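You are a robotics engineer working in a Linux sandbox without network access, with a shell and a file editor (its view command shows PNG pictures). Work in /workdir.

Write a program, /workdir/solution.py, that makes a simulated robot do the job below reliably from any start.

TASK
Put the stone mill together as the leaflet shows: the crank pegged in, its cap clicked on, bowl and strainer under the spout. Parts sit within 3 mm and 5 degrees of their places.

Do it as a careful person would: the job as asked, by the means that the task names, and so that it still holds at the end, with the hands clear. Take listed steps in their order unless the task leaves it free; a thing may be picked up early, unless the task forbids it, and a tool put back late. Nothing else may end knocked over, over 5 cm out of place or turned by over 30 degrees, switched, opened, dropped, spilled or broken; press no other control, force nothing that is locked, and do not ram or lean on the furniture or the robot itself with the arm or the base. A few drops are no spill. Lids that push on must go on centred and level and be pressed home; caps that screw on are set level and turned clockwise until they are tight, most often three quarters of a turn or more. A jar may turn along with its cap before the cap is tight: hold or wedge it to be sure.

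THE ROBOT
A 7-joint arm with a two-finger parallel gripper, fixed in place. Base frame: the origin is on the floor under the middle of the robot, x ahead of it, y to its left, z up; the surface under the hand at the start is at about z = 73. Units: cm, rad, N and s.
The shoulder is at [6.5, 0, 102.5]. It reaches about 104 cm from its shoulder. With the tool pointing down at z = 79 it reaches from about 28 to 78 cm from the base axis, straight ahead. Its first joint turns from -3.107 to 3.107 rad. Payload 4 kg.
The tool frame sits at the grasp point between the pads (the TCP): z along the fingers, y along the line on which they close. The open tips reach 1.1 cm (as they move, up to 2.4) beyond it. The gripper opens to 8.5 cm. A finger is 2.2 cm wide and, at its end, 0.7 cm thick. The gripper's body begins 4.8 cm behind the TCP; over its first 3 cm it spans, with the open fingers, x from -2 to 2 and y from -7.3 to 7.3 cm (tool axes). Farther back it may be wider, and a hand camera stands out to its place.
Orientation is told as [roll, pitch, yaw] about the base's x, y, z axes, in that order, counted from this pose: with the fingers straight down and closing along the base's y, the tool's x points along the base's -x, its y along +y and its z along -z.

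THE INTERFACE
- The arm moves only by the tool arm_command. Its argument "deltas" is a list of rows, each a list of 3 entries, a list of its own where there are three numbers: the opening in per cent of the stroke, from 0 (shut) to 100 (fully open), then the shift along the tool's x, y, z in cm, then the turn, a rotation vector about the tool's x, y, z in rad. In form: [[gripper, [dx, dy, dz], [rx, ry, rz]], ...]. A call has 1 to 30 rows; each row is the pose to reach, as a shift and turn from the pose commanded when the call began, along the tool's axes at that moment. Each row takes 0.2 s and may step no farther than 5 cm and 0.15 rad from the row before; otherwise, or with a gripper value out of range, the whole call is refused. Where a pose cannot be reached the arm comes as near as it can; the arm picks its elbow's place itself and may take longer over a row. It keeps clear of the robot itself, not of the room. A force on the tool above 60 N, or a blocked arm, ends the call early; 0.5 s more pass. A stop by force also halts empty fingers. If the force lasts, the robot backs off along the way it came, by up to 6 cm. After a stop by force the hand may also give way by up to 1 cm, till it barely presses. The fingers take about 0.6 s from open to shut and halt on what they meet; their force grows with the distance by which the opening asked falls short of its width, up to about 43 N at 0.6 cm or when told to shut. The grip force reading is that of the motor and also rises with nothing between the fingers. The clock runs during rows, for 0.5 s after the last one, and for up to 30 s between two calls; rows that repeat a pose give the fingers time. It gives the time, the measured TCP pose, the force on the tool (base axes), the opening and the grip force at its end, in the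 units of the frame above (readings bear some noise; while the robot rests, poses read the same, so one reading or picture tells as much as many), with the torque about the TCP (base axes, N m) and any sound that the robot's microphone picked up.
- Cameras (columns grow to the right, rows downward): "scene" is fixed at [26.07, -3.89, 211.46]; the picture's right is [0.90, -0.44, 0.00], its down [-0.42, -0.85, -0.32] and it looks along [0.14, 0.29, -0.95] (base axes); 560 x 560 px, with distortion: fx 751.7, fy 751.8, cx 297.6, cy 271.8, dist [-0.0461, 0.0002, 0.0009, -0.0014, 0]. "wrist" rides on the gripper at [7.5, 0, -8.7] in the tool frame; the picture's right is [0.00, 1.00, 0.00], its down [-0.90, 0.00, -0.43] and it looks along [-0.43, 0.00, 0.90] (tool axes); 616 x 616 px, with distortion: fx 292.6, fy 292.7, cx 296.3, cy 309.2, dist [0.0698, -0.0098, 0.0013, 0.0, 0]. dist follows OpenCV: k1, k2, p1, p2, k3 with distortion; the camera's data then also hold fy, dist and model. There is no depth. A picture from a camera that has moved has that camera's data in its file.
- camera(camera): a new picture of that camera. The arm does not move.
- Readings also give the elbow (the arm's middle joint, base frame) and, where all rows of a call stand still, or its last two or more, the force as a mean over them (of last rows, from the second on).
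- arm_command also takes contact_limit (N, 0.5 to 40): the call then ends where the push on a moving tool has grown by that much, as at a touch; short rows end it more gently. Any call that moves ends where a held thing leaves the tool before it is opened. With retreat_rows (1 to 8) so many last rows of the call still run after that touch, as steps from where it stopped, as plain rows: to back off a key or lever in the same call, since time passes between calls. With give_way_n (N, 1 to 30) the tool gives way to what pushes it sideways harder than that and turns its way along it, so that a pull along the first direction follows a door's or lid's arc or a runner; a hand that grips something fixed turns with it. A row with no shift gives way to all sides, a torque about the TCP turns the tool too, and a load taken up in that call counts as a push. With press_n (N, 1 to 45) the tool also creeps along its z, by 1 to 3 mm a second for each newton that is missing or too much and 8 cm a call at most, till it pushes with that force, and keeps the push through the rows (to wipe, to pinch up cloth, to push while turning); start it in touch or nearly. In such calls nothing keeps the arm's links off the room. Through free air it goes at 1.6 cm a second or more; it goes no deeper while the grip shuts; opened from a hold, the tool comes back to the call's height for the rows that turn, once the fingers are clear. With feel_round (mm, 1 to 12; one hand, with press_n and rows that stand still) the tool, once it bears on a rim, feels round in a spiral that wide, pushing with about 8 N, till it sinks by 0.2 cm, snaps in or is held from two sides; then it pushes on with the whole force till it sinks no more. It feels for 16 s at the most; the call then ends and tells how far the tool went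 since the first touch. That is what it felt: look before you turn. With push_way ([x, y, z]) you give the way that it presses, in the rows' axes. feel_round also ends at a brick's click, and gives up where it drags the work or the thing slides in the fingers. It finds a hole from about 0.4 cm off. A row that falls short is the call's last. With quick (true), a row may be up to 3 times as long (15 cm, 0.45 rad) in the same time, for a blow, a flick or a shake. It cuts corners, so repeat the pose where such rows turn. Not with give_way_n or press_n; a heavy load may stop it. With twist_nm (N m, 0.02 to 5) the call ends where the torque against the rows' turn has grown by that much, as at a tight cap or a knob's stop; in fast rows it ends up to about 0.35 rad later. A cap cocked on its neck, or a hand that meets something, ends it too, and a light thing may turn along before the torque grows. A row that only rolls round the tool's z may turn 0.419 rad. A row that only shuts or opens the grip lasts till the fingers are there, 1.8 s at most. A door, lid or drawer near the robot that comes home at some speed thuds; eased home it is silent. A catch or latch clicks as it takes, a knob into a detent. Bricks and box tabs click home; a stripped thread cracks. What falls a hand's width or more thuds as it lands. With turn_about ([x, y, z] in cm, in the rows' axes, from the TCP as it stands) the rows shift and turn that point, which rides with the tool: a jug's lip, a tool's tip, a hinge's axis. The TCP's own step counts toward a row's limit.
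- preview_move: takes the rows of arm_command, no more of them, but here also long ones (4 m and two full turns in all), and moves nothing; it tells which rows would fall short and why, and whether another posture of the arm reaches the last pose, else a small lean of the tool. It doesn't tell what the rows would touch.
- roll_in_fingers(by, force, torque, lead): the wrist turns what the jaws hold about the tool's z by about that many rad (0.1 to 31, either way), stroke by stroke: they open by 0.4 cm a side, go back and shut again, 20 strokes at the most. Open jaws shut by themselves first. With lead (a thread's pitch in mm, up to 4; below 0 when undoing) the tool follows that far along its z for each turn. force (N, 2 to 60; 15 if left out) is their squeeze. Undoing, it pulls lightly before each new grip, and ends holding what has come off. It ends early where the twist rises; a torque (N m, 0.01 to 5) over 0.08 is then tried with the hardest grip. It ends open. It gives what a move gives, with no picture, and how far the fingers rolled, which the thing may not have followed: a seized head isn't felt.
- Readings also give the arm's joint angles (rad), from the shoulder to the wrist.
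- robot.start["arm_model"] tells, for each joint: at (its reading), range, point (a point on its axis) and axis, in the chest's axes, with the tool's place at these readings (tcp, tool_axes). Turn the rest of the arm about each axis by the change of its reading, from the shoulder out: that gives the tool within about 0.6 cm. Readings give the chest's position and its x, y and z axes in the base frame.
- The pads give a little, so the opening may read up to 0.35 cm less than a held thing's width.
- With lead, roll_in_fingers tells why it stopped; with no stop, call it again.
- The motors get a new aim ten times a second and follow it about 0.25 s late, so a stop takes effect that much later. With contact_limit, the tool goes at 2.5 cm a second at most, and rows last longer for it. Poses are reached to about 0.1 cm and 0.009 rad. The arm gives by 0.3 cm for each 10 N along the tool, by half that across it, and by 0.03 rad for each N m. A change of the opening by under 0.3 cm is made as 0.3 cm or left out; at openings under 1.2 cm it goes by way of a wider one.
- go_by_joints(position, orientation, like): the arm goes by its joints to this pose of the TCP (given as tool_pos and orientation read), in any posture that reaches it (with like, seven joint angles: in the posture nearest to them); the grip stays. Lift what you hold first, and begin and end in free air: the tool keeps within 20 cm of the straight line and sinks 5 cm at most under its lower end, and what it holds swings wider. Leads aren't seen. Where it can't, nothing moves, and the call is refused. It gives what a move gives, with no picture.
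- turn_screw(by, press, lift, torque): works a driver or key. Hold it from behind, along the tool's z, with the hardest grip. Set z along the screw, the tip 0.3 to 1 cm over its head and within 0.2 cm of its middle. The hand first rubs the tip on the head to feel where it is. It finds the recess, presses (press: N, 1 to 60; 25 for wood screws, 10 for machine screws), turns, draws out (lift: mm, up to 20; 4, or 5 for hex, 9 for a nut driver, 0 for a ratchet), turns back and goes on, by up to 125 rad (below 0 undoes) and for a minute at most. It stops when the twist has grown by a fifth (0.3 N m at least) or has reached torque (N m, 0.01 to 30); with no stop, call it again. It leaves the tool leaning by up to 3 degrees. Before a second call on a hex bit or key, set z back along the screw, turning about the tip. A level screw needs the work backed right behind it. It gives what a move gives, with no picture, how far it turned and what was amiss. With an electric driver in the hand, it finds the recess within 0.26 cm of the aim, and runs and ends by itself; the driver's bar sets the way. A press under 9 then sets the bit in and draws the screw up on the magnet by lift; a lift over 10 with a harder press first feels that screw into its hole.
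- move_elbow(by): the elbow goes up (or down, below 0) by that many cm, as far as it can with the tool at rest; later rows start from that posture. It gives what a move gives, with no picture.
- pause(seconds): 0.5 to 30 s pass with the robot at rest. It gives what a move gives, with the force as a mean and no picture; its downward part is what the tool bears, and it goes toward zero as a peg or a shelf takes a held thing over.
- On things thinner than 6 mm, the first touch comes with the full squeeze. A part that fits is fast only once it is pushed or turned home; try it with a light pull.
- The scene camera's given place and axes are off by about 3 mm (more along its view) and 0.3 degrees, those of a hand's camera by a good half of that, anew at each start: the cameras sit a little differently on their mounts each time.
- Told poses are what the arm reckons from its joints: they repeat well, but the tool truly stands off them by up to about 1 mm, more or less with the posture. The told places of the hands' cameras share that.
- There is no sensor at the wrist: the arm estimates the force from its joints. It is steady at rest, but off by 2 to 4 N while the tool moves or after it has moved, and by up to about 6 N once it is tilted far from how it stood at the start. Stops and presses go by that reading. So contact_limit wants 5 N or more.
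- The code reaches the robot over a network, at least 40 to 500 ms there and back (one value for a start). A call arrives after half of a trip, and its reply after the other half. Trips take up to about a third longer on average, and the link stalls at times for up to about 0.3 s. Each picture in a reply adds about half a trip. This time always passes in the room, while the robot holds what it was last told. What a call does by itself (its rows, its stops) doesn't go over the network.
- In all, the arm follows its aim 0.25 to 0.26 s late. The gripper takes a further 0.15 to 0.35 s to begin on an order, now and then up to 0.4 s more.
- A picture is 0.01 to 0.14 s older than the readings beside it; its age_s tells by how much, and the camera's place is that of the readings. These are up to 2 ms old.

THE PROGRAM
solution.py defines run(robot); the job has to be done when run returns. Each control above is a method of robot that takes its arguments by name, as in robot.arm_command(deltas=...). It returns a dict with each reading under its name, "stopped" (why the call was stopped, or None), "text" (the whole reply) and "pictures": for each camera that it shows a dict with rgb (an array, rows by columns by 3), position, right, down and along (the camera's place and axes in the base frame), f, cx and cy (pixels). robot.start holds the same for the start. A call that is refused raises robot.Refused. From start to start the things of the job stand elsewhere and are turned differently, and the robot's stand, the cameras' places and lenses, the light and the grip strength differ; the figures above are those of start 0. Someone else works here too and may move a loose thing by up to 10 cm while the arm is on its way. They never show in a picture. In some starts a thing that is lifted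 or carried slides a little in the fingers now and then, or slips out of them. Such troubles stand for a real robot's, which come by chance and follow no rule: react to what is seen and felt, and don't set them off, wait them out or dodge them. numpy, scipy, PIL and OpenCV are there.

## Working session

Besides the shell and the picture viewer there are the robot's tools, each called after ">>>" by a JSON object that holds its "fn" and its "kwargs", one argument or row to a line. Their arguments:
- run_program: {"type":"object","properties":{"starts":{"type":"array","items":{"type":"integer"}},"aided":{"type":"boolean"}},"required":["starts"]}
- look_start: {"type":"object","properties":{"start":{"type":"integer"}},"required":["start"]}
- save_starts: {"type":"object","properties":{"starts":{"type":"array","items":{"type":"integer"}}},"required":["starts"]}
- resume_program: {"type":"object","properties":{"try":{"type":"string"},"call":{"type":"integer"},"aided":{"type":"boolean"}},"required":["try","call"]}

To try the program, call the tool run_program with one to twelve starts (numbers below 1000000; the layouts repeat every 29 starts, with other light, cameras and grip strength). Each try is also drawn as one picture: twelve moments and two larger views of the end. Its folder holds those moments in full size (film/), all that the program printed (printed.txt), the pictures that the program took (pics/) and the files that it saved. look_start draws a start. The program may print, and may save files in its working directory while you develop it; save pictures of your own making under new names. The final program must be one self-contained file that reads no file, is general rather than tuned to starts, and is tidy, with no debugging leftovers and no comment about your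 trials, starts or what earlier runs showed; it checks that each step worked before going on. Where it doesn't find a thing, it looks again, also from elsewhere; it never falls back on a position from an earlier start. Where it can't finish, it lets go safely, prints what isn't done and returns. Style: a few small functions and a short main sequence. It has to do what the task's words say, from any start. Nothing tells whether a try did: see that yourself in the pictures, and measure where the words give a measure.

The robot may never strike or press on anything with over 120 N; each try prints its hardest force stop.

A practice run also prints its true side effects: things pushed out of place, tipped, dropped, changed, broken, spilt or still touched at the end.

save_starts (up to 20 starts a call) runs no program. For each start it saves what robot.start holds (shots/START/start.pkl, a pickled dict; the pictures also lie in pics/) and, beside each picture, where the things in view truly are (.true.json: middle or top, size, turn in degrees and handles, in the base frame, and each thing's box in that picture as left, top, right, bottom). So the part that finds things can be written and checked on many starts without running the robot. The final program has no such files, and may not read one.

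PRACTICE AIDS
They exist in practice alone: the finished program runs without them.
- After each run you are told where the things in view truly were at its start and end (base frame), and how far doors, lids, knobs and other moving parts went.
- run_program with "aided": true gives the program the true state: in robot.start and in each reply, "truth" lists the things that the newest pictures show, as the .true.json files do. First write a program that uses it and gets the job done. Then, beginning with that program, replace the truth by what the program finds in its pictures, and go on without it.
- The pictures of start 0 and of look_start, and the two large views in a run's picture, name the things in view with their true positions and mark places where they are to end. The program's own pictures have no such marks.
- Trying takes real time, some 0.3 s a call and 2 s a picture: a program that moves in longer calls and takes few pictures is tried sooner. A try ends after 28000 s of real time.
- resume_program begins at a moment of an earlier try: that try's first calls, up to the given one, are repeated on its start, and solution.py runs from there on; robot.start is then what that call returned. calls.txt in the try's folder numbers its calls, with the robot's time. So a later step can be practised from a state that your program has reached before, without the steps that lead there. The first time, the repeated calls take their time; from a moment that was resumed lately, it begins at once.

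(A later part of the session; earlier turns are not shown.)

```bash
cd /workdir && cat src/a_geometry.py src/b_things.py
```

```text
"""Puts the stone mill together in the order of its leaflet. Units: cm, rad, N."""
import re
from collections import namedtuple
from contextlib import suppress
from functools import cached_property, lru_cache

import cv2
import numpy as np
from scipy import ndimage
from scipy.spatial import KDTree
from scipy.spatial.transform import Rotation

X, Y, UP = np.eye(3)
TABLE = 73.0


# ---------------------------------------------------------------- geometry

def unit(v):
    return v / (np.linalg.norm(v, axis=-1, keepdims=True) + 1e-12)


def spin(vector):
    return Rotation.from_rotvec(vector).as_matrix()


def turn_of(matrix):
    return Rotation.from_matrix(matrix).as_rotvec()


def heading(angle):
    return np.array([np.cos(angle), np.sin(angle), 0.0])


def wrap(angle):
    return (angle + np.pi) % (2 * np.pi) - np.pi


def around(count):
    return np.arange(count) * 2 * np.pi / count


def spread(points, count):
    """So many of the points, each as far as can be from those before it."""
    chosen = [points[KDTree(points).query(points.mean(0))[1]]]
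    while len(chosen) < count:
        chosen.append(points[KDTree(chosen).query(points)[0].argmax()])
    return np.array(chosen)


class Pose:
    """A frame. pose(points) maps points out of it, a * b chains, pose + v shifts."""

    def __init__(self, p=(0, 0, 0), R=np.eye(3)):
        self.p, self.R = np.array(p, float), np.array(R, float)

    def __call__(self, points):
        return np.asarray(points, float) @ self.R.T + self.p

    def __mul__(self, other):
        return Pose(self(other.p), self.R @ other.R)

    def __add__(self, shift):
        return Pose(self.p + shift, self.R)

    def inv(self):
        return Pose(-self.R.T @ self.p, self.R.T)

    def nudged(self, step):
        return Pose(self.p + step[:3], spin(step[3:]) @ self.R)

    def turned(self, vector, about):
        return Pose(about + spin(vector) @ (self.p - about), spin(vector) @ self.R)

    @property
    def yaw(self):
        return np.arctan2(self.R[1, 0], self.R[0, 0])

    @property
    def tilt(self):
        return np.arccos(np.clip(self.R[2, 2], -1, 1))


def upright(p, yaw=0.0):
    return Pose(p, spin(UP * yaw))


def hand(p, yaw, lean=0.0):
    """Tool pose, fingers down, with the camera side toward yaw and the tips leaning to it."""
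    return Pose(p, spin(UP * yaw) @ np.diag([1.0, -1, -1]) @ spin(Y * lean))


FACETS = np.array([heading(a) * np.cos(e) + UP * np.sin(e) for a in around(16)
                   for e in np.radians([-55, -27, 0, 27, 55])] + [UP, -UP])


class Solid:
    """A convex piece: its corner points, and planes that enclose them."""

    def __init__(self, points, colour=None):
        self.points, self.colour = np.array(points, float), colour
        self.bounds = (self.points @ FACETS.T).max(0)
        self.middle = (self.points.max(0) + self.points.min(0)) / 2
        self.radius = np.linalg.norm(self.points - self.middle, axis=1).max()

    def stretch(self, start, rays, margin=0.0):
        """Where each line start + t * ray enters and leaves the solid, swollen by the margin."""
        slope = rays @ FACETS.T + 1e-9
        meet = (self.bounds + margin - start @ FACETS.T) / slope
        return np.where(slope < 0, meet, -np.inf).max(-1), np.where(slope > 0, meet, np.inf).min(-1)

    def hides(self, eye, points, margin):
        """Which points lie behind the solid as seen from the eye."""
        rays = points - eye
        hidden = np.linalg.norm(np.cross(unit(rays), self.middle - eye), axis=1) < self.radius + margin
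        if hidden.any():
            enter, leave = self.stretch(eye, rays[hidden], margin)
            hidden[hidden] = enter.clip(0) < leave.clip(None, 1)
        return hidden

    def filling(self, spacing):
        """A lattice of points that fills the solid."""
        axes = [np.linspace(a, b, int((b - a) / spacing) + 2) for a, b in zip(self.points.min(0), self.points.max(0))]
        points = np.stack(np.meshgrid(*axes), -1).reshape(-1, 3)
        return points[(points @ FACETS.T - self.bounds).max(1) < 0.01]


def ring(radius, z, x=0.0, y=0.0, count=64):
    a = around(count)
    return np.c_[x + radius * np.cos(a), y + radius * np.sin(a), np.full(count, z)]


def lathe(colour, *profile):
    return Solid(np.vstack([ring(r, z) for r, z in profile]), colour)


def pit(radius, z, x=0.0):
    """The dark mouth of a hole in a top face, or in the bottom face if z is 0."""
    return Solid(np.vstack([ring(radius, z + out if z else -out, x) for out in (0.03, 0.04)]), "dark")


def slab(colour, x0, x1, half, z0, z1, corner=0.15, bevel=0.1):
    levels = ((z0, bevel), (z0 + bevel, 0), (z1 - bevel, 0), (z1, bevel))
    return Solid(np.vstack([ring(corner - cut, z, x, y, 12) for z, cut in levels
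                            for x in (x0 + corner, x1 - corner)
                            for y in (corner - half, half - corner)]), colour)


# ---------------------------------------------------------------- the things

Shape = namedtuple("Shape", "solids marks", defaults=[()])

# Each thing stands on z = 0 of its frame. Marks are the rims of holes and steps.
SHAPES = {
    "bed": Shape([slab("wood", -9.5, 20.5, 8.8, 0, 2, 1, 0.15),
                  lathe("grey", (8.05, 7.8), (8.35, 8.1), (8.35, 11), (7.95, 11.4)),
                  lathe("grey", (4.98, 11), (4.98, 11.8)),
                  slab("grey", 7, 11.6, 1.73, 9, 11.4, 0.3, 0.2)],
                 [ring(4.98, 11.8), ring(1.05, 11.8), ring(2.5, 2, 14.7),
                  slab(None, -9.45, 20.45, 8.75, 1.95, 1.95, 1, 0).points]),
    "block": Shape([slab("wood", -9, 9, 2.5, 0, 2.4, 0.4), pit(1.2, 2.4, 6.4)], [ring(0.45, 2.4, -2.8)]),
    "bush": Shape([lathe("bronze", (0.9, 0), (1, 0.1), (1, 2.1), (0.9, 2.2))],
                  [ring(0.6, 0), ring(0.6, 2.2)]),
    "pin": Shape([lathe("steel", (0.4, 0), (0.5, 0.1), (0.5, 4.3), (0.4, 4.4)),
                  lathe("grey", (0.4, -0.01), (0.4, 0)), lathe("grey", (0.4, 4.4), (0.4, 4.41))]),
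    "stone": Shape([lathe("grey", (4.85, 0), (5, 0.15), (5, 5.2), (4.8, 5.4)),
                    pit(1.2, 5.4, 2.7), pit(0.44, 5.4, -3.55), pit(1.2, 0, 2.7), pit(1.1, 0)],
                   [np.array([[-4.9, y, z] for y in (-1.03, 1.03) for z in (2.2, 4.25)])]),
    "crank": Shape([slab("pale", -4.4, 1.77, 1.3, 0, 1.95, 0.25), slab("pale", 1.4, 4.4, 0.97, 0, 1.95)],
                   [ring(0.72, 1.95, -3), ring(0.5, 1.95, 3.17)]),
    "peg": Shape([lathe("red", (0.3, 0), (0.38, 0.08), (0.38, 3.08)),
                  lathe("red", (0.79, 3.08), (0.79, 4.1), (0.62, 4.28))]),
    "spindle": Shape([lathe("pale", (0.5, 0), (0.6, 0.1), (0.6, 1.8)),
                      lathe("pale", (1, 1.8), (1, 2.25)),
                      lathe("pale", (0.6, 2.25), (0.6, 8), (0.5, 8.1))]),
    "grip": Shape([lathe("red", (1.12, 0), (1.3, 0.18), (1.3, 4.82), (1.12, 5))],
                  [ring(0.79, 0), ring(0.79, 5)]),
    "cap": Shape([lathe("pale", (1.09, 0), (1.09, 1.28), (0.88, 1.5))], [ring(0.65, 0)]),
    "hopper": Shape([lathe("pale", (1.08, 0), (1.08, 1.2)),
                     lathe("pale", (1.48, 1.2), (2.69, 3.6), (2.69, 4.6))], [ring(2.4, 4.6)]),
    "bowl": Shape([lathe("blue", (2.3, 0), (3.95, 2.2), (4.35, 4.2))]),
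    "strainer": Shape([lathe("grey", (1.8, 0), (3.5, 2), (3.5, 2.1)),
                       lathe("grey", (4.56, 2.05), (4.56, 2.19)),
                       slab("pale", 4.35, 7.55, 0.8, 2.07, 2.95)], [ring(3.6, 2.19)]),
}
ROUND = ("bush", "pin", "peg", "spindle", "grip", "cap", "hopper", "bowl")
DISHES = ("bowl", "strainer")
REVERSIBLE = ("bush", "pin", "grip", "crank")

# The ways a thing can rest on a flat top, as turns in degrees about its x and y.
RESTS = {"stone": [(0, 0), (180, 0)], "crank": [(0, 0), (90, 0), (0, -90)],
         "bush": [(0, 0), (0, 90)], "pin": [(0, 0), (0, 90)], "grip": [(0, 0), (0, 90)],
         "peg": [(0, 0), (0, 82), (0, 180)], "spindle": [(0, 0), (0, 94)],
         "cap": [(0, 0), (0, 90), (0, 180)], "hopper": [(0, 0), (0, 25), (0, 66), (0, 88), (0, 180)],
         "bowl": [(0, 0), (0, 180)], "strainer": [(0, 0), (0, 20), (0, 173)]}
HOMES = {"pin": Pose([-7, 0, 0.4]), "spindle": Pose([1.4, 0, 0.6])}

Part = namedtuple("Part", "name parent place depth width tips waist way", defaults=[None, -UP])

# In the leaflet's order. place: in the parent's frame. depth: how far the part goes in, along way.
# width: between the fingers. tips: how high over the part's foot they end. waist: where to hold it to turn it over.
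PARTS = [
    Part("bush", "bed", Pose([0, 0, 10.4]), 1.4, 2.0, 1.55, 1.25),
    Part("pin", "bush", Pose(), 2.2, 1.0, 2.6, 2.4),
    Part("stone", "bed", Pose([0, 0, 11.8]), 3.0, 7.2, 3.2),
    Part("crank", "stone", Pose([-6.72, 0, 2.27]), 2.7, 2.6, 0.35, 0.97, X),
    Part("peg", "stone", Pose([-3.55, 0, 2.5]), 2.9, 1.58, 3.25, 3.6),
    Part("spindle", "crank", Pose([-3, 0, 0.1]), 1.85, 1.2, 4.4, 4.6),
    Part("grip", "spindle", Pose([0, 0, 2.25]), 5.85, 2.6, 2.4, 2.5),
    Part("cap", "spindle", Pose([0, 0, 7.3]), 0.8, 2.18, 0.35, 1.1),
    Part("hopper", "stone", Pose([2.7, 0, 4.2]), 1.2, 5.38, 2.9, 4.1),
    Part("bowl", "bed", Pose([14.7, 0, 1.55]), 0.5, 0.4, 2.4),
    Part("strainer", "bowl", Pose([0, 0, 2.2]), 2.1, 1.6, 1.7),
]
PART = {part.name: part for part in PARTS}

# The stone is held with one finger in its feed hole. The other is across the stone, or here on the near rim.
STONE_BY_RIM = PART["stone"]._replace(width=1.8, tips=3.6)


@lru_cache(None)
def corners(name):
    return np.vstack([solid.points for solid in SHAPES[name].solids])


def middle(name):
    return (corners(name).max(0) + corners(name).min(0)) / 2


@lru_cache(None)
def resting_poses(name):
    """The thing in each way that it can rest on z = 0, with its middle over the origin."""
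    poses = [Pose(R=spin(np.radians([*rest, 0]))) for rest in RESTS.get(name, [(0, 0)])]
    return [pose + -np.r_[pose(middle(name))[:2], pose(corners(name))[:, 2].min()] for pose in poses]


def directions(name, rest, count):
    """The turns about the vertical that make a difference to a thing that rests so."""
    return around(1 if name in ROUND and abs(rest.R[2, 2]) > 0.999 else count)


def equivalents(name, pose, flips=False):
    """The poses in which a thing fills the same space as in this one."""
    poses = [pose, pose * Pose().turned(np.pi * X, middle(name))][:1 + (flips and name in REVERSIBLE)]
    if name not in ROUND:
        return poses
    return [each * upright([0, 0, 0], np.arctan2(each.R[2, 1], each.R[2, 0]) + yaw)
            for each in poses for yaw in around(24)]


def tip_reach(width):
    """How far the finger tips stand beyond the TCP at this opening."""
    return 2.4 - 1.3 * (width / 8.5) ** 2


@lru_cache(None)
def gripper(width):
    """Solids in the tool frame: the two pads, the linkage, the body and the camera."""
    tip = tip_reach(width)
    face = np.vstack([ring(0.49, 0, x, tip - 0.49, 16)[:, :2] for x in (-0.61, 0.61)]
                     + [[[-1.1, tip - 3.75], [1.1, tip - 3.75]]])
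    pads = [Solid([[x, side * (width / 2 + y), z] for x, z in face for y in (0, 0.66)])
            for side in (-1, 1)]
    knuckle = [(0.5, 1.9), (0.85, 1.9), (3.1, 4.9), (3.1, 5.6), (0.5, 5.6)]
    links = [Solid([[x, side * (width / 2 + y), tip - back] for x in (-1.35, 1.35)
                    for y, back in knuckle]) for side in (-1, 1)]
    links += [Solid([[x, side * y, z] for x in (-2, 2) for y, z in
                     ((width / 2 + 0.3, tip - 4), (width / 2 + 3.1, tip - 5), (6.3, -7), (0.6, -7))])
              for side in (-1, 1)]
    return pads + links + [slab(None, -2, 2, 4, -8, -4.8),
                           lathe(None, (4.4, -36), (4.4, -8.5)),
                           slab(None, 4, 10.2, 2, -14, -8.3), slab(None, 4, 8.2, 4.8, -18, -14.5)]


@lru_cache(None)
def gripper_points(width):
    """Points all over the gripper: those of the pads, of the linkage and body, and of the wrist and camera."""
    solids = gripper(width)
    return [np.vstack([np.vstack([spread(solid.points, 12), solid.filling(spacing)]) for solid in group])
            for group, spacing in ((solids[:2], 0.8), (solids[2:7], 1.3), (solids[7:], 2.0))]
```

```bash
cd /workdir && cat src/c_vision.py
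```

```text
# ---------------------------------------------------------------- measuring in pictures

# Each material's stretch, and its width, in the plane of log(R/G) and log(B/G) counted from the table's green.
COLOURS = {"table": ((0, -0.04), (0, 0.04), 0.045), "grey": ((0.15, 0.27), (0.22, 0.18), 0.04),
           "blue": ((0.03, 0.42), (-0.25, 0.65), 0.09), "pale": ((0.28, -0.03), (0.45, -0.27), 0.045),
           "wood": ((0.44, 0.03), (0.62, -0.28), 0.04), "bronze": ((0.42, -0.42), (0.5, -1.1), 0.1),
           "red": ((0.62, 0.16), (0.95, -0.05), 0.1)}


class View:
    """A picture of the wrist camera, with the tool's pose and opening as it was taken."""

    def __init__(self, picture, tool, mount, width):
        self.rgb = picture["rgb"].astype(np.float32)
        self.tool, self.eye = tool, tool * mount
        self.focal = np.array([picture["f"], picture["fy"]])
        self.centre = np.array([picture["cx"], picture["cy"]])
        self.dist = np.array(picture["dist"], float)
        self.blinds = [(solid, tool) for solid in gripper(round(width, 1))[:7]]

    @cached_property
    def chances(self):
        """For each material, a picture of the chance that a pixel shows it."""
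        light = np.log(cv2.GaussianBlur(self.rgb, (0, 0), 0.7) + 6)
        tint = light[..., ::2] - light[..., 1:2]
        green = (tint[..., 0] < -0.02) & (tint[..., 1] < -0.12) & (light[..., 1] > 3.5)
        tint -= np.median(tint[green], 0) if green.mean() > 0.01 else (-0.13, -0.28)
        likely = {}
        for name, (start, end, width) in COLOURS.items():
            off, along = tint - np.float32(start), np.float32(end) - np.float32(start)
            off -= (off @ along / (along @ along)).clip(0, 1)[..., None] * along
            likely[name] = (1 + (off ** 2).sum(2) / (6 * width ** 2)) ** -4
        total = sum(likely.values()) + 0.01
        chances = {name: value / total for name, value in likely.items()}
        bright = light.mean(2)
        darker = cv2.resize(cv2.medianBlur((bright[::4, ::4] * 40).astype(np.uint8), 25), bright.shape) / 40 - bright
        chances["dark"] = np.float32((darker - 0.3) / 0.4).clip(0, 1)
        patches = ndimage.label(chances["red"] > 0.5)[0]
        chances["card"] = np.float32((patches > 0) & (np.bincount(patches.ravel())[patches] > 10000))
        if chances["card"].any():
            duller = np.average(light[..., 0], weights=chances["card"]) - light[..., 0]
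            chances["red"] *= 1 - chances["card"] * (1.6 - 4 * duller).clip(0, 1)
        chances["steel"] = chances["grey"]
        return chances

    def flat(self, points):
        local = (points - self.eye.p) @ self.eye.R
        return local[..., :2] / np.maximum(local[..., 2:], 0.1)

    def project(self, points):
        x, y = np.moveaxis(self.flat(points), -1, 0)
        k1, k2, p1, p2 = self.dist[:4]
        r = np.minimum(x * x + y * y, 4)
        gain = 1 + k1 * r + k2 * r * r
        return np.stack([x * gain + 2 * p1 * x * y + p2 * (r + 2 * x * x),
                         y * gain + p1 * (r + 2 * y * y) + 2 * p2 * x * y], -1) * self.focal + self.centre

    def sees(self, points, others=()):
        """Which points are in the picture, and behind neither the gripper nor the others."""
        pixels = self.project(points)
        seen = ((pixels > 4) & (pixels < len(self.rgb) - 5)).all(1)
        for solid, pose in self.blinds + list(others):
            back = pose.inv()
            seen &= ~solid.hides(back(self.eye.p), back(points), 0.02)
        return seen


def sample(image, pixels):
    pixels = pixels.astype(np.float32)
    return cv2.remap(image, pixels[..., 0], pixels[..., 1], cv2.INTER_CUBIC, borderMode=cv2.BORDER_REPLICATE)


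def lookup(image, pixels):
    """The image at these pixels, and whether they lie in it."""
    index = np.rint(pixels).astype(int)
    kept = index.clip(0, len(image) - 1)
    return image[kept[..., 1], kept[..., 0]], (kept == index).all(-1)


def contour(points, flat):
    """Evenly spaced points round the outline of convex points that project to flat, and its outward normals."""
    order = cv2.convexHull(flat.astype(np.float32), returnPoints=False)[:, 0]
    order = np.r_[order, order[0]]
    run = np.r_[0, np.cumsum(np.linalg.norm(np.diff(flat[order], axis=0), axis=1))] + 1e-9
    at = np.linspace(0, run[-1], int(np.clip(run[-1] / 1.5, 16, 300)), endpoint=False)
    before, here, after = (np.column_stack([np.interp((at + d) % run[-1], run, c) for c in np.c_[points, flat][order].T])
                           for d in (-1, 0, 1))
    along = unit((after - before)[:, 3:])
    return here[:, :3], np.c_[along[:, 1], -along[:, 0]]


def outline(view, shape, pose, others=()):
    """The points of a thing's edges that the view shows, their normals and the colour within them."""
    found, eye = [], pose.inv()(view.eye.p)
    for piece in list(shape.solids) + list(shape.marks):
        solid = isinstance(piece, Solid)
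        points = piece.points if solid else piece
        points, normals = contour(points, view.flat(pose(points)) * view.focal)
        nearer = points + 0.15 * unit(eye - points)
        keep = view.sees(pose(nearer), others)
        for own in shape.solids:
            if own is not piece:
                keep &= ~own.hides(eye, nearer, 0.0)
                if solid and own.colour == piece.colour:
                    keep &= ~own.hides(eye, points + 3 * unit(points - eye), 0.03)
        found.append((points[keep], normals[keep], np.full(keep.sum(), piece.colour if solid else None, object)))
    return [np.concatenate(column) for column in zip(*found)]


def nearest_edges(view, pixels, normals, colours, reach):
    """Offset along each normal to the likeliest edge, best one where the colour ends, and that edge's strength."""
    steps = np.arange(-reach - 1.5, reach + 1.6, 0.5)
    lines = pixels[:, None] + steps[:, None] * normals[:, None]
    strips = ndimage.gaussian_filter1d(sample(view.rgb, lines), 1.5, axis=0)
    own = np.zeros(lines.shape[:2])
    for colour in set(colours) - {None}:
        own[colours == colour] = sample(view.chances[colour], lines[colours == colour])
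    ending = -7.5 * ndimage.gaussian_filter1d(own, 3, axis=1, order=1, mode="nearest")
    slope = 2 * ndimage.gaussian_filter1d(strips, 1.2, axis=1, order=1)
    grey = slope.mean(2, keepdims=True)
    edge = np.sqrt(grey[..., 0] ** 2 + 4 * ((slope - grey) ** 2).sum(2))
    if reach > 8:
        edge = 10 * ending.clip(0)
    peaks = edge * (edge == ndimage.maximum_filter1d(edge, 3, axis=1))
    peaks[:, :2] = peaks[:, -2:] = 0
    appeal = np.sqrt(peaks) * (1 + 2 * ending.clip(-0.25, 1)) * np.exp(-0.5 * (steps / reach) ** 2)
    best = appeal.argmax(1).clip(1, len(steps) - 2)
    rows = np.arange(len(best))
    a, b, c = (edge[rows, best + d] for d in (-1, 0, 1))
    return steps[best] + 0.25 * np.clip((a - c) / (a - 2 * b + c - 1e-6), -1, 1), peaks[rows, best]


def fit(views, shape, pose, slack, others=(), reaches=(8, 5, 3, 2, 2)):
    """Lays a thing's outline onto the pictures' edges.

    The rows of slack are the shifts and turns that the pose is likely to be off by.
    Returns the pose and the share of the outline that has an edge under it.
    """
    slack = np.diag(slack) if np.ndim(slack) == 1 else np.array(slack)
    amounts = np.zeros(len(slack))
    for reach in reaches:
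        now, rows = pose.nudged(amounts @ slack), []
        for view in views:
            points, normals, colours = outline(view, shape, now, others)
            if len(points) >= 8:
                pixels = view.project(now(points))
                moves = [((view.project(now.nudged(s * 1e-3)(points)) - pixels) * normals).sum(1) * 1e3
                         for s in slack]
                rows.append(np.column_stack(moves + list(nearest_edges(view, pixels, normals, colours, reach))))
        if not rows:
            return pose, 0.0
        rows = np.vstack(rows)
        moves, offsets, trust = rows[:, :-2], rows[:, -2], np.minimum(rows[:, -1] / 6, 1) ** 2
        step = np.zeros(len(slack))
        for scale in reach / np.arange(1, 5):
            weighted = moves.T * trust / (1 + ((offsets - moves @ step) / scale) ** 2) ** 2 / 4
            step = np.linalg.solve(weighted @ moves + np.eye(len(slack)), weighted @ offsets - amounts)
        amounts += step
    return pose.nudged(amounts @ slack), float(np.mean((trust > 0.3) & (abs(offsets - moves @ step) < 1)))


def calibrate(pictures, mount, width):
    """The wrist camera's true place on the tool, from where it shows the open finger pads."""
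    views = [View(picture, Pose(), mount, width) for picture in pictures]
    for view in views:
        view.blinds = [(Solid([[x, side * (width / 2 + y), z] for x in (-wide, wide) for y in (near, 2) for z in span]),
                        Pose()) for side in (-1, 1)
                       for wide, near, span in ((1.2, 0.6, (0.1, -3)), (1.3, -0.1, (-2.4, -4)))]
    pose, _ = fit(views, Shape(gripper(width)[:2]), Pose(), [0.3, 0.3, 0.4, 0.003, 0.003, 0.003])
    return pose.inv() * mount
```

```bash
cd /workdir && cat src/d_arm.py src/e_bench.py
```

```text
# ---------------------------------------------------------------- the arm

SHOULDER = np.array([6.0, 0.0, 102.5])
UPPER_ARM, FOREARM, HAND = 42.08, 31.43, 31.0
LONGEST_SPAN = 72.9
TOOL_AT_ZERO = np.diag([-1.0, 1, -1])
OPEN = 8.5


class Trouble(Exception):
    """A step did not go as it should."""


class Failure(Exception):
    """The job cannot be finished."""


def span_to(tool):
    return np.linalg.norm(tool(-HAND * UP) - SHOULDER)


def posture(tool):
    """Joint angles that reach this pose with the elbow up, or None."""
    wrist, span = tool(-HAND * UP) - SHOULDER, span_to(tool)
    if not 26 < span < LONGEST_SPAN:
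        return None
    base = np.arctan2(wrist[1], wrist[0])
    elbow = np.arccos((span ** 2 - UPPER_ARM ** 2 - FOREARM ** 2) / (2 * UPPER_ARM * FOREARM))
    lift = np.arccos(wrist[2] / span) - np.arctan2(FOREARM * np.sin(elbow), UPPER_ARM + FOREARM * np.cos(elbow))
    R = (spin(UP * base) @ spin(Y * (lift + elbow))).T @ tool.R
    roll, bend, twist = np.arctan2(R[1, 2], R[0, 2]), np.arccos(R[2, 2]), np.arctan2(R[2, 1], R[2, 0])
    if bend > 1.95 or abs(roll) > 2.0 or abs(twist) > 2.85:
        return None
    return [base, lift, 0.0, elbow, -roll, bend, twist]


def within_reach(tool):
    """The same TCP, with the wrist leaned toward the shoulder as far as that needs."""
    across = unit(np.cross(tool.p - SHOULDER, UP))
    for _ in range(200):
        if span_to(tool) < LONGEST_SPAN:
            break
        tool = tool.turned(across * 0.004, tool.p)
    return tool


def to_polar(tool):
    """Radius, azimuth, height, lean (two numbers) and twist of the tool about the arm's base."""
    x, y, _ = tool.p - SHOULDER
    azimuth = np.arctan2(y, x)
    R = spin(-UP * azimuth) @ tool.R
    lean = unit(np.cross(-UP, R[:, 2])) * np.arccos(np.clip(-R[2, 2], -1, 1))
    return np.array([np.hypot(x, y), azimuth, tool.p[2], lean[0], lean[1], Pose(R=spin(-lean) @ R).yaw])


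def from_polar(radius, azimuth, z, lean_x, lean_y, twist):
    R = spin(UP * azimuth) @ spin([lean_x, lean_y, 0]) @ hand([0, 0, 0], twist).R
    return Pose(SHOULDER * X + radius * heading(azimuth) + UP * z, R)


def between(start, goal, stride):
    """Poses on the straight way from start to goal, the goal included."""
    step = np.r_[goal.p - start.p, turn_of(goal.R @ start.R.T)]
    count = int(max(np.linalg.norm(step[:3]) / stride, np.linalg.norm(step[3:]) / 0.11)) + 1
    return [start.nudged(step * k / count) for k in range(1, count + 1)]


def eye_of(picture):
    axes = np.array([picture["right"], picture["down"], picture["along"]]).T
    return Pose(picture["position"], spin(turn_of(axes)))


class Arm:
    """Moves the tool to poses in the base frame.

    held: the pose of the part in the fingers, if there is one. clicked: whether something was heard to snap home.
    """

    def __init__(self, robot):
        self.robot, self.opening, self.held, self.clicked = robot, OPEN, None, False
        self.note(robot.start)
        self.mount = self.told_mount = self.pose.inv() * eye_of(robot.start["pictures"]["wrist"])

    def listen(self, reply):
        self.clicked |= bool(re.search("heard.*(snap|click)", reply["text"]))

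    def note(self, reply):
        self.pose = Pose(reply["tool_pos"], Rotation.from_euler("xyz", reply["orientation"]).as_matrix() @ TOOL_AT_ZERO)
        self.width, self.reply = reply["grip_width"], reply
        self.listen(reply)
        if self.held and "left the tool" in str(reply["stopped"]):
            self.held = None
            raise Trouble("it slipped out of the fingers")

    def send(self, poses, **options):
        rows = [[float(self.opening / OPEN * 100), step.p.tolist(), turn_of(step.R).tolist()]
                for step in (self.pose.inv() * pose for pose in poses)]
        self.note(self.robot.arm_command(deltas=rows, **options))

    def follow(self, poses, **options):
        """Runs through the poses and tells whether the arm got to the last one."""
        while poses:
            rows = between(self.pose, poses[0], 4.5) + poses[1:]
            rows, poses = rows[:29], rows[29:]
            self.send(rows + rows[-1:], **options)
            if self.reply["stopped"] or np.linalg.norm(self.pose.p - rows[-1].p) > 1.5:
                return False
        return True

    def line(self, goal, stride=2.0, **options):
        return self.follow(between(self.pose, goal, stride), **options)

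    def press(self, way, force):
        self.send([self.pose] * 10, press_n=force, push_way=(way @ self.pose.R).tolist())

    def raise_elbow(self):
        """Brings the elbow back up if it has drifted aside."""
        if abs(wrap(self.reply["joint angles"][2])) > 0.6:
            with suppress(self.robot.Refused):
                self.note(self.robot.move_elbow(by=10))

    def swing(self, goal):
        """Goes to a pose in free air by the joints, with the elbow up."""
        angles = Rotation.from_matrix(goal.R @ TOOL_AT_ZERO).as_euler("xyz")
        self.note(self.robot.go_by_joints(position=goal.p.tolist(), orientation=angles.tolist(),
                                          like=[float(a) for a in posture(goal)]))

    def grip(self, opening):
        self.opening = min(opening, OPEN)
        if opening:
            self.held = None
        self.send([self.pose] * 2)

    def picture(self):
        reply = self.robot.camera(camera="wrist")
        self.listen(reply)
        picture = reply["pictures"]["wrist"]
        self.pose = eye_of(picture) * self.told_mount.inv()
        return picture

    def look(self):
        return View(self.picture(), self.pose, self.mount, self.width)


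# ---------------------------------------------------------------- what stands where

CELL, CORNER, CELLS = 0.25, np.array([-50.0, -80.0]), 720
MARGINS = (0.25, 0.75, 2.0)
LEDGE_HEIGHT, LEDGE_WIDTH = TABLE + 33, 8.0


def map_at(grid, points):
    cells = ((points[..., :2] - CORNER) / CELL).astype(int).clip(0, CELLS - 1)
    return grid[cells[..., 0], cells[..., 1]]


class Relief:
    """A height map of things, and copies in which they are widened by each of the MARGINS."""

    def __init__(self, ground, solids):
        self.heights = ground.copy()
        for solid, pose in solids:
            cells = ((pose(solid.points)[:, :2] - CORNER) / CELL).astype(int).clip(0, CELLS - 1)
            (i0, j0), (i1, j1) = cells.min(0), cells.max(0) + 1
            feet = np.dstack([*((np.mgrid[i0:i1, j0:j1] + 0.5) * CELL + CORNER[:, None, None]),
                              np.zeros((i1 - i0, j1 - j0))])
            enter, leave = solid.stretch(pose.inv()(feet), pose.R[2])
            patch = self.heights[i0:i1, j0:j1]
            np.maximum(patch, np.where(enter < leave, leave, TABLE), out=patch)
        self.widened = [cv2.dilate(self.heights, cv2.getStructuringElement(
            cv2.MORPH_ELLIPSE, (int(2 * margin / CELL) + 1,) * 2)) for margin in MARGINS]

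    def sunk(self, points, margin):
        """How deep the deepest of these points is in the widened things."""
        return (map_at(self.widened[MARGINS.index(margin)], points) - points[..., 2]).max(-1)


class Bench:
    """The table and the poses of the things, as last seen. site: the bed's pose, as seen from several sides."""

    def __init__(self):
        self.poses, self.mounted = {}, {"bed"}
        self.site, self.table, self.half_length, self.azimuth = Pose(), Pose(), np.inf, 0.0
        self.ground = np.full((CELLS, CELLS), TABLE, np.float32)

    def solids(self, without=None):
        return [(solid, pose) for name, pose in self.poses.items() if name != without
                for solid in SHAPES[name].solids]

    def relief(self, without=None):
        return Relief(self.ground, self.solids(without))

    def inboard(self, points):
        """How far points are from the table's ends, where walls and ledges may be."""
        return self.half_length - abs(self.table.inv()(points)[..., 1])

    def depth(self, points):
        """How far points are from the table's front edge and ends."""
        return np.minimum(self.inboard(points), self.table.inv()(points)[..., 0])

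    def fouls_wall(self, points):
        return (self.inboard(points) < np.where(points[..., 2] > LEDGE_HEIGHT, LEDGE_WIDTH, 1.5)).any()

    def place_of(self, part):
        place = self.poses[part.parent] * part.place
        return upright(place.p, self.poses["bed"].yaw) if part.name == "strainer" else place

    def move(self, name, pose):
        """Notes a thing's new pose; what is mounted on it goes along."""
        for part in PARTS:
            if part.parent == name and part.name in self.mounted:
                self.move(part.name, pose * self.poses[name].inv() * self.poses[part.name])
        self.poses[name] = Pose(pose.p, spin(turn_of(pose.R)))


def table_grid(spacing, centre=SHOULDER, radius=105):
    steps = np.arange(-radius, radius, spacing)
    offsets = np.stack(np.meshgrid(steps, steps), -1).reshape(-1, 2)
    offsets = offsets[np.linalg.norm(offsets, axis=1) < radius]
    return np.c_[centre[:2] + offsets, np.full(len(offsets), TABLE)]


def find_table(views):
    """A frame in the middle of the table's front edge, x pointing across it, and half the length seen."""
    grid, green = table_grid(0.7), False
    for view in views:
        chance, shown = lookup(cv2.erode(view.chances["table"], np.ones((5, 5))), view.project(grid))
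        green = green | (shown & (chance > 0.7))
    points = grid[green]
    points = points[KDTree(points).query_ball_point(points, 3, return_length=True) > 20]
    yaw = max(around(720), key=lambda a: ((points - SHOULDER) @ heading(a)).min())
    local = upright([0, 0, 0], -yaw)(points)
    low, high = local.min(0), local.max(0)
    return upright([0, 0, 0], yaw) * Pose([low[0], (low[1] + high[1]) / 2, TABLE]), (high[1] - low[1]) / 2


def map_clutter(bench, views):
    """A height map of whatever else hides the table. It is taken to rise steeply from its near side."""
    cells = np.mgrid[0:160, -200:200].transpose(1, 2, 0) / 2
    points = bench.table(np.dstack([cells, np.zeros(cells.shape[:2])]))
    free = hidden = card = False
    for view in views:
        known = np.zeros(view.rgb.shape[:2], np.uint8)
        for solid, pose in bench.solids() + view.blinds:
            cv2.fillConvexPoly(known, cv2.convexHull(view.project(pose(solid.points)).astype(np.int32)), 1)
        pixels, known = view.project(points), cv2.dilate(known, np.ones((9, 9)))
        flat, shown = lookup(view.chances["table"] + view.chances["card"], pixels)
        free |= shown & (flat > 0.7)
        card |= shown & (lookup(view.chances["card"], pixels)[0] > 0.5)
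        hidden |= shown & (lookup(known, pixels)[0] == 0)
    hidden = ndimage.binary_opening(hidden & ~ndimage.binary_opening(free, iterations=2), iterations=3)
    heights = np.zeros(hidden.shape, np.float32)
    for row in range(1, len(heights)):
        heights[row] = hidden[row] * (ndimage.maximum_filter1d(heights[row - 1], 3) + 1).clip(2, 28)
    cells = np.mgrid[0:CELLS, 0:CELLS].transpose(1, 2, 0) * CELL + CORNER
    index = (bench.table.inv()(np.dstack([cells, np.zeros((CELLS, CELLS))]))[..., :2] * 2 + [0, 200]).T
    return TABLE + ndimage.map_coordinates(np.maximum(heights, np.float32(0.1) * card), index, order=0).T


# ---------------------------------------------------------------- finding things

FOUND, LIKELY, CERTAIN = 0.3, 0.6, 0.85
SAMPLES = 24

Match = namedtuple("Match", "pose score")


@lru_cache(None)
def insides(solid):
    """Points all through a solid, clear of its surface."""
    shrink = max(0.7, 1 - 2 / solid.radius)
    return solid.middle + shrink * (spread(solid.filling(solid.radius / 7), 2 * SAMPLES) - solid.middle)


@lru_cache(None)
def probes(name, rest):
    """For each colour of a resting thing: points that show it from above, and points just beside those."""
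    solids, found = SHAPES[name].solids, []
    sky = rest.inv()(UP * 1e4)
    for colour in dict.fromkeys(solid.colour for solid in solids):
        inner, outer = [], []
        for solid in (s for s in solids if s.colour == colour):
            rim, normals = contour(solid.points, rest(solid.points)[:, :2] * 20)
            outer.append(rim + normals @ rest.R[:2] * (0.5 + 0.05 * solid.radius))
            inner.append(insides(solid))
        inner, outer = np.vstack(inner), np.vstack(outer)
        for solid in solids:
            if solid.colour == colour:
                outer = outer[~solid.hides(sky, outer - 30 * rest.R[2], 0.3)]
            else:
                inner = inner[~solid.hides(sky, inner, 0.0)]
        if len(inner):
            found.append((colour, rest(spread(inner, SAMPLES)), rest(spread(outer, SAMPLES))))
    return found


def unclaimed(view, colour, others):
    """Where the view shows this material outside of the things already known."""
    chance = view.chances[colour].copy()
    for solid, pose in others:
        if solid.colour == colour:
            pixels = view.project(pose(solid.points)).astype(np.int32)
            cv2.fillConvexPoly(chance, cv2.convexHull(pixels), 0)
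    return chance


def share(view, chance, points):
    """The mean chance over each row of points; less if few of them are in the picture."""
    values, shown = lookup(chance, view.project(points))
    return (values * shown).sum(-1) / np.maximum(shown.sum(-1), 0.6 * shown.shape[-1])


def guesses(views, name, rest, spots, others):
    """The poses in which a thing's colours agree best with the pictures, each with the views that show it best."""
    size = np.ptp(corners(name), axis=0).max()
    turns = [upright([0, 0, 0], yaw) for yaw in directions(name, rest, 36 if size > 12.5 else 16)]
    maps = [{colour: unclaimed(view, colour, others) for colour, _, _ in probes(name, rest)} for view in views]
    turned = [(colour, np.array([turn(inner) for turn in turns]), np.array([turn(outer) for turn in turns]))
              for colour, inner, outer in probes(name, rest)]

    def contrast(which, spots, count):
        return np.array([sum(share(view, chance[colour], spots[:, None] + inner[which, :count])
                             - share(view, chance[colour], spots[:, None] + outer[which, :count])
                             for colour, inner, outer in turned) for view, chance in zip(views, maps)])

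    def agreed(scores):
        return np.sort(scores, 0)[-2:].mean(0)

    hearts = spots[:, None] + rest(middle(name)) + ring(size / 12, 0, count=5)
    spots = spots[agreed([share(view, sum(chance.values()), hearts) for view, chance in zip(views, maps)]) > 0.2]
    which, spots = np.repeat(np.arange(len(turns)), len(spots)), np.tile(spots, (len(turns), 1))
    for count, keep in ((6, 3000), (SAMPLES, 200)):
        scores = contrast(which, spots, count)
        best = np.argsort(-agreed(scores))[:keep]
        which, spots, scores = which[best], spots[best], scores[:, best]
    kept = []
    for index, spot, score in zip(which, spots, scores.T):
        pose = turns[index] * rest + spot
        if len(kept) < 4 and all(apart(name, pose, other) > 1 + size / 8 for other, _ in kept):
            kept.append((pose, [views[v] for v in np.argsort(-score)[:3]]))
    return kept


def apart(name, a, b):
    """How far two poses of a thing differ at its ends."""
    ends = corners(name)[::7] * (UP if name in ROUND else 1)
    return np.linalg.norm(a(ends) - b(ends), axis=1).max()


def colour_match(views, name, pose, others):
    """How well a thing's colours fill its outline and end there, from 0 to 1."""
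    shape, within, beyond = SHAPES[name], {}, []
    known = others + [(solid, pose) for solid in shape.solids]
    for view in views:
        points, normals, colours = outline(view, shape, pose, others)
        for solid in (s for s in shape.solids if s.colour != "steel"):
            inner = pose(insides(solid))
            inner = inner[view.sees(inner, others + [(s, pose) for s in shape.solids if s.colour != solid.colour])]
            within.setdefault(solid, []).extend(lookup(view.chances[solid.colour], view.project(inner))[0])
        for colour in set(colours) - {None, "steel"}:
            pixels, outward = view.project(pose(points))[colours == colour], normals[colours == colour]
            within.setdefault("rim", []).extend(lookup(view.chances[colour], pixels - 2 * outward)[0])
            beyond.extend(lookup(unclaimed(view, colour, known), pixels + 3 * outward)[0])
    shares = [np.log(np.mean(values) + 0.02) for values in within.values() if len(values) > 8]
    return float(np.clip(1.3 * np.exp(np.mean(shares)) - np.mean(beyond), 0, 1)) if shares and beyond else 0.0


def loose_slack(name, pose, shift, lift, tilt, yaw):
    """Slack for a thing that rests somewhere: it may be off, tilted or turned about its middle."""
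    arm = pose.p - pose(middle(name))
    return ([np.r_[move, 0, 0, 0] for move in (shift * X, shift * Y, lift * UP)]
            + [np.r_[np.cross(turn, arm), turn] for turn in (tilt * X, tilt * Y, yaw * UP)])


def judge(views, name, pose, others, slack, reaches=(8, 5, 3, 2, 2)):
    """Fits a thing near this pose. Returns the pose and how well edges and colour agree, from 0 to 1."""
    pose, support = fit(views, SHAPES[name], pose, slack, others, reaches)
    return Match(pose, support * colour_match(views, name, pose, others))


def best_of(matches):
    return max(matches, key=lambda match: match.score, default=Match(None, 0.0))


def first_or_best(matches, enough):
    """The first match if it is good enough, which spares working out the others."""
    first = next(matches)
    return first if first.score > enough else best_of([first, *matches])


def lookalikes(name, pose):
    """The pose, and another that is easily taken for it."""
    if name == "crank":
        return [pose, pose * Pose().turned(np.pi * UP, middle(name))]
    if name == "hopper" and 0.05 < pose.tilt < 0.6:
        return [pose, pose.turned(np.cross(pose.R[:, 2], UP), pose(4.3 * UP))]
    return [pose]


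def refit(bench, views, name, pose, shift):
    """Fits a loose thing that is within about this shift of the pose. Little of it in sight counts against it."""
    others, reaches = bench.solids(without=name), (4 + 6 * shift, 3 + 3 * shift, 4, 2, 2)
    tilt = 0.06 if name == "hopper" else 0.1 / np.ptp(corners(name), axis=0).max()
    pose, score = best_of(judge(views, name, each, others, loose_slack(name, each, shift, 0.12, tilt, 0.15), reaches)
                          for each in lookalikes(name, pose))
    inner = pose(np.vstack([insides(solid) for solid in SHAPES[name].solids]))
    return Match(pose, score * min(1, 2.5 * max(view.sees(inner, others).mean() for view in views)))


def detect(bench, views, name, near=SHOULDER, radius=105):
    """The likeliest pose of a loose thing in these views."""
    size, best = np.ptp(corners(name), axis=0), Match(None, 0.0)
    if name in HOMES:
        best = refit(bench, views, name, bench.poses["block"] * HOMES[name], 0.1)
    if name == "bed" and name in bench.poses:
        best = refit(bench, views, name, bench.poses[name], 0.3)
    if best.score > (FOUND + LIKELY) / 2:
        return best
    spacing = np.clip(np.sort(size)[1] / 6, 0.3, 2)
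    spots = table_grid(spacing, near, radius)
    spots = spots[(bench.depth(spots) > 0) & (map_at(bench.ground, spots) < TABLE + 3)]
    spots[:, 2] = map_at(bench.relief(without=name).heights, spots) if size.max() < 9 else TABLE
    for rest in resting_poses(name):
        if best.score > LIKELY:
            spots = spots[np.linalg.norm(spots - best.pose.p, axis=1) < size.max()]
        found = best_of(refit(bench, shown, name, pose, spacing)
                        for pose, shown in guesses(views, name, rest, spots, bench.solids(without=name)))
        best = found if found.score > best.score + 0.03 else best
        if best.score > CERTAIN:
            break
    return best
```

```bash
cd /workdir && cat src/f_plan.py
```

```text
# ---------------------------------------------------------------- planning grasps and ways

LEANS = np.radians([0, 10, -10, 20, -20, 30, -30])
BOWL_SLOPE = 0.16
CLEARANCE = 2.5
DRAGGING = 2.0

# pose: the part's, turned to suit. grasp: the tool in the part's frame. target: where to set it down, or None to mount it.
Plan = namedtuple("Plan", "cost pose grasp width target", defaults=[None] * 4)
NO_PLAN = Plan(np.inf)


def cheapest(plans):
    return min(plans, key=lambda plan: plan.cost, default=NO_PLAN)


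def pinch(point, yaw, lean, width):
    """The tool pose that has the ends of the pads at this point."""
    return hand(point, yaw, lean) * Pose(UP * (0.5 - tip_reach(width)))


def mounting_grasps(part):
    """Ways to hold a part so that it can go into its place."""
    def at(x, y, yaw, lean):
        return pinch([x, y, part.tips + 0.5 + 0.61 * abs(np.sin(lean))], yaw, lean, part.width)

    if part.name == "stone":
        x = (5 - part.width / 2) * (1 if part is STONE_BY_RIM else -1)
        return [at(x, 0, side * np.pi / 2, 0) for side in (-1, 1)]
    if part.name == "bowl":
        return [at(0, 4 * side, 0, lean).turned(-side * BOWL_SLOPE * X, np.array([0, 4 * side, 3.2]))
                for side in (-1, 1) for lean in LEANS]
    x = {"crank": -2.2, "strainer": 6.0}.get(part.name, 0)
    return [at(x, 0, yaw, lean) for yaw in (0, np.pi)[:1 + (part.name not in ROUND)] for lean in LEANS]


def turning_grasps(part):
    """Ways to hold a part by its waist from any side, each with the width between the fingers."""
    waist = UP * part.waist
    sides = [(0, part.width), (np.pi / 2, 1.9)][:1 + (part.name == "crank")]
    return [(pinch(waist, yaw, lean, width).turned(roll * X, waist), width)
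            for roll, width in sides for yaw in (0, np.pi) for lean in around(48)]


def opening_for(width):
    return min(OPEN, max(width + 1.6, 2.4))


def effort(bench, relief, tool, width, rise):
    """How awkward it is to have the tool here on a part this wide; endless if it cannot be."""
    joints = tool.R[2, 2] < -0.35 and abs(tool.R[2, 1]) < 0.3 and posture(tool + UP * rise) and posture(tool)
    if not joints:
        return np.inf
    pads, links, rest = map(tool, gripper_points(round(opening_for(width), 1)))
    pads = np.vstack([pads, tool(gripper_points(round(width, 1))[0])])
    if (max(relief.sunk(pads, 0.25) + 0.05, relief.sunk(links, 0.25) + 0.3, relief.sunk(rest, 0.75) + 0.5) > 0
            or bench.fouls_wall(rest) or bench.fouls_wall(rest + UP * 10)):
        return np.inf
    crowding = sum(np.clip(relief.sunk(points, margin) + room, 0, 1)
                   for points, margin, room in ((pads, 0.75, 0.1), (links, 0.75, 1), (links, 2.0, 0), (rest, 2.0, 2)))
    span, wrist_radius = span_to(tool + UP * rise), np.hypot(*(tool(-HAND * UP) - SHOULDER)[:2])
    strain = 0.1 * joints[6] ** 2 + 0.3 * joints[4] ** 2 + 0.3 * max(0, span - 70) + 0.3 * max(0, 26 - wrist_radius)
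    return crowding + strain + 1.5 * (np.pi - tool.tilt)


def overload(tool):
    """The cost of holding the stone with the tool here. Far out, the shoulder cannot bear it."""
    return 0.4 * max(0, to_polar(tool)[0] - 64) ** 2


def best_stone_place(bench, relief, part, grasp):
    """The stone may go on turned, to spare the shoulder, if it can then be turned home."""
    plans = []
    for sense in (1, -1):
        for angle in around(24)[:13]:
            pose = bench.place_of(part) * upright([0, 0, 0], sense * angle)
            if effort(bench, relief, pose * grasp, part.width, 0) == np.inf:
                break
            cost = effort(bench, relief, pose * grasp, part.width, part.depth + 1) + overload(pose * grasp)
            plans.append(Plan(cost + angle + (angle > 0), pose))
    return cheapest(plans)


def best_place(bench, relief, part, grasp):
    """The easiest turn of a part in its place for this grasp."""
    if part is PART["stone"]:
        return best_stone_place(bench, relief, part, grasp)
    rise = part.depth + 1 if part.way[2] else 0
    return cheapest(Plan(effort(bench, relief, pose * grasp, part.width, rise), pose)
                    for pose in equivalents(part.name, bench.place_of(part)))


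def plan_mounting(bench, relief, part):
    """The grasp that serves best both where the part lies and where it goes."""
    best, poses = NO_PLAN, equivalents(part.name, bench.poses[part.name], flips=True)
    for grasp in mounting_grasps(part):
        taking = cheapest(Plan(effort(bench, relief, pose * grasp, part.width, 1), pose, grasp, part.width)
                          for pose in poses)
        if taking.cost < best.cost:
            blind = grasp.R[0, 0] * {"crank": -1, "strainer": 1}.get(part.name, 0) > 0
            cost = taking.cost + 3 * blind + best_place(bench, relief, part, grasp).cost
            best = cheapest([best, taking._replace(cost=cost)])
    return best


def ways_to_lift(bench, relief, part, pose):
    """The easiest form of each turning grasp, drawn up where the pads would meet the table."""
    plans, poses = [], equivalents(part.name, pose, flips=True)
    for grasp, width in turning_grasps(part):
        options = []
        for each in poses:
            tool = each * grasp
            if tool.R[2, 2] < -0.35 and abs(tool.R[2, 1]) < 0.3:
                pads = tool(gripper_points(round(width, 1))[0])
                lift = max(0, relief.sunk(pads, 0.25) + 0.12)
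                if pads[:, 2].min() + lift < each(UP * part.waist)[2] - 0.25:
                    tool += UP * lift
                    options.append(Plan(effort(bench, relief, tool, width, 3), each, each.inv() * tool, width))
        plans.append(cheapest(options))
    return [plan for plan in plans if plan.cost < np.inf]


def free_spots(bench, relief, near):
    """A few open places on the table that the arm reaches well."""
    spots = table_grid(1.0, radius=68)
    room = np.minimum(map_at(ndimage.distance_transform_edt(relief.heights < TABLE + 0.05) * CELL, spots),
                      bench.depth(spots) - 3)
    appeal = (room.clip(None, 11) - 0.03 * np.linalg.norm(spots - near, axis=1)
              - 0.3 * (abs(np.hypot(*(spots - SHOULDER)[:, :2].T) - 52) - 8).clip(0))
    chosen = []
    for _ in range(3):
        chosen.append(spots[appeal.argmax()])
        appeal[np.linalg.norm(spots - chosen[-1], axis=1) < 10] = -np.inf
    return chosen


def ways_down(bench, relief, plans, rests, spots):
    """The plans with each target at which their grasp can set the part down, easiest first."""
    targets = [(upright(spot, yaw) * rest, 0.5 * rank) for rank, spot in enumerate(spots)
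               for rest in rests for yaw in around(16)]
    found = [cheapest(plan._replace(target=target, cost=plan.cost + extra
                                    + effort(bench, relief, target * plan.grasp + UP * 0.1, plan.width, 3))
                      for plan in plans) for target, extra in targets]
    return sorted((plan for plan in found if plan.cost < np.inf), key=lambda plan: plan.cost)


def plan_righting(bench, relief, part):
    """A move that stands the part up in an open place, or else one after which that can be done."""
    pose, rests = bench.poses[part.name], resting_poses(part.name)
    spots, plans = free_spots(bench, relief, pose.p), ways_to_lift(bench, relief, part, pose)
    direct = cheapest(ways_down(bench, relief, plans, rests[:1], spots))
    if direct.cost < np.inf:
        return direct
    for plan in ways_down(bench, relief, plans, rests[1:], spots):
        if ways_down(bench, relief, ways_to_lift(bench, relief, part, plan.target), rests[:1], spots[:1]):
            return plan
    return NO_PLAN


def slides(relief, start):
    """The straight shifts toward the robot along which the stone meets nothing."""
    shifts = []
    for bearing in to_polar(start)[1] + np.radians(range(-75, 76, 15)):
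        track = -heading(bearing) * np.arange(1.5, 17, 1.5)[:, None]
        clear = relief.sunk(ring(5, TABLE + 0.05, *start.p[:2]) + track[:, None], 0.75) < 0
        shifts += list(track[np.logical_and.accumulate(clear)])
    return shifts


def plan_dragging(bench, relief, part):
    """The open fingers hook behind the stone to draw it nearer, in two moves if need be. target is the shift."""
    def outlook(pose):
        lifting = min(effort(bench, relief, pose * grasp, part.width, 1) + overload(pose * grasp)
                      for grasp in mounting_grasps(part))
        return min([lifting] + [DRAGGING + 1 + overload(pose + 0.8 * shift) for shift in slides(relief, pose)])

    stone, best = bench.poses["stone"], NO_PLAN
    for cost, shift in sorted(((outlook(stone + shift) + 0.05 * np.linalg.norm(shift), shift)
                               for shift in slides(relief, stone)), key=lambda pair: pair[0]):
        for lean in np.radians(range(0, 50, 5)) if DRAGGING + cost < best.cost else ():
            behind = upright(stone.p, np.arctan2(-shift[1], -shift[0]))
            tool = behind * hand([5.3, 0, 5.3], 0, lean) * Pose([1.1, 0, 2 - tip_reach(5)])
            hooking = np.mean([effort(bench, relief, tool + shift * k, 3.4, 2) for k in (0, 0.5, 1)])
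            best = cheapest([best, Plan(DRAGGING + cost + hooking, stone, stone.inv() * tool, 3.4, shift)])
    return best


def route(bench, relief, start, goal, points, stride):
    """Poses that take the tool round the base to the goal, with these points of its frame clear of everything."""
    a, b = to_polar(start), to_polar(goal)
    change = abs(b - a)
    count = int(max(np.hypot(change[0], change[1] * max(a[0], b[0])) / 2.2, (change[1] + change[3:].sum()) / 0.1)) + 2
    even, options = np.linspace(0, 1, count), []
    for turning, dip in ((even, 0), (even ** 3, 0), (1 - (1 - even) ** 3, 0), (even, 8), (even, 16)):
        track = a + (b - a) * np.c_[even, even, even, turning, turning, turning]
        track[:, 0] -= dip * np.sin(np.pi * even)
        lifts = [relief.sunk(from_polar(*place)(points), 2.0) + CLEARANCE for place in track]
        floor = ndimage.maximum_filter1d(track[:, 2] + np.clip(lifts, 0, None), 3)
        track[:, 2] = np.minimum(np.maximum.accumulate(floor), np.maximum.accumulate(floor[::-1])[::-1])
        poses = [within_reach(from_polar(*place)) for place in track]
        faults = sum(bench.fouls_wall(pose(points)) + (not posture(pose)) for pose in poses)
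        options.append((20 * faults + 0.3 * track[:, 2].max() + 0.1 * dip + 0.5 * (turning is not even), poses))
    poses = [start] + min(options, key=lambda option: option[0])[1] + [goal]
    return [within_reach(pose) for pair in zip(poses, poses[1:]) for pose in between(*pair, stride)]
```

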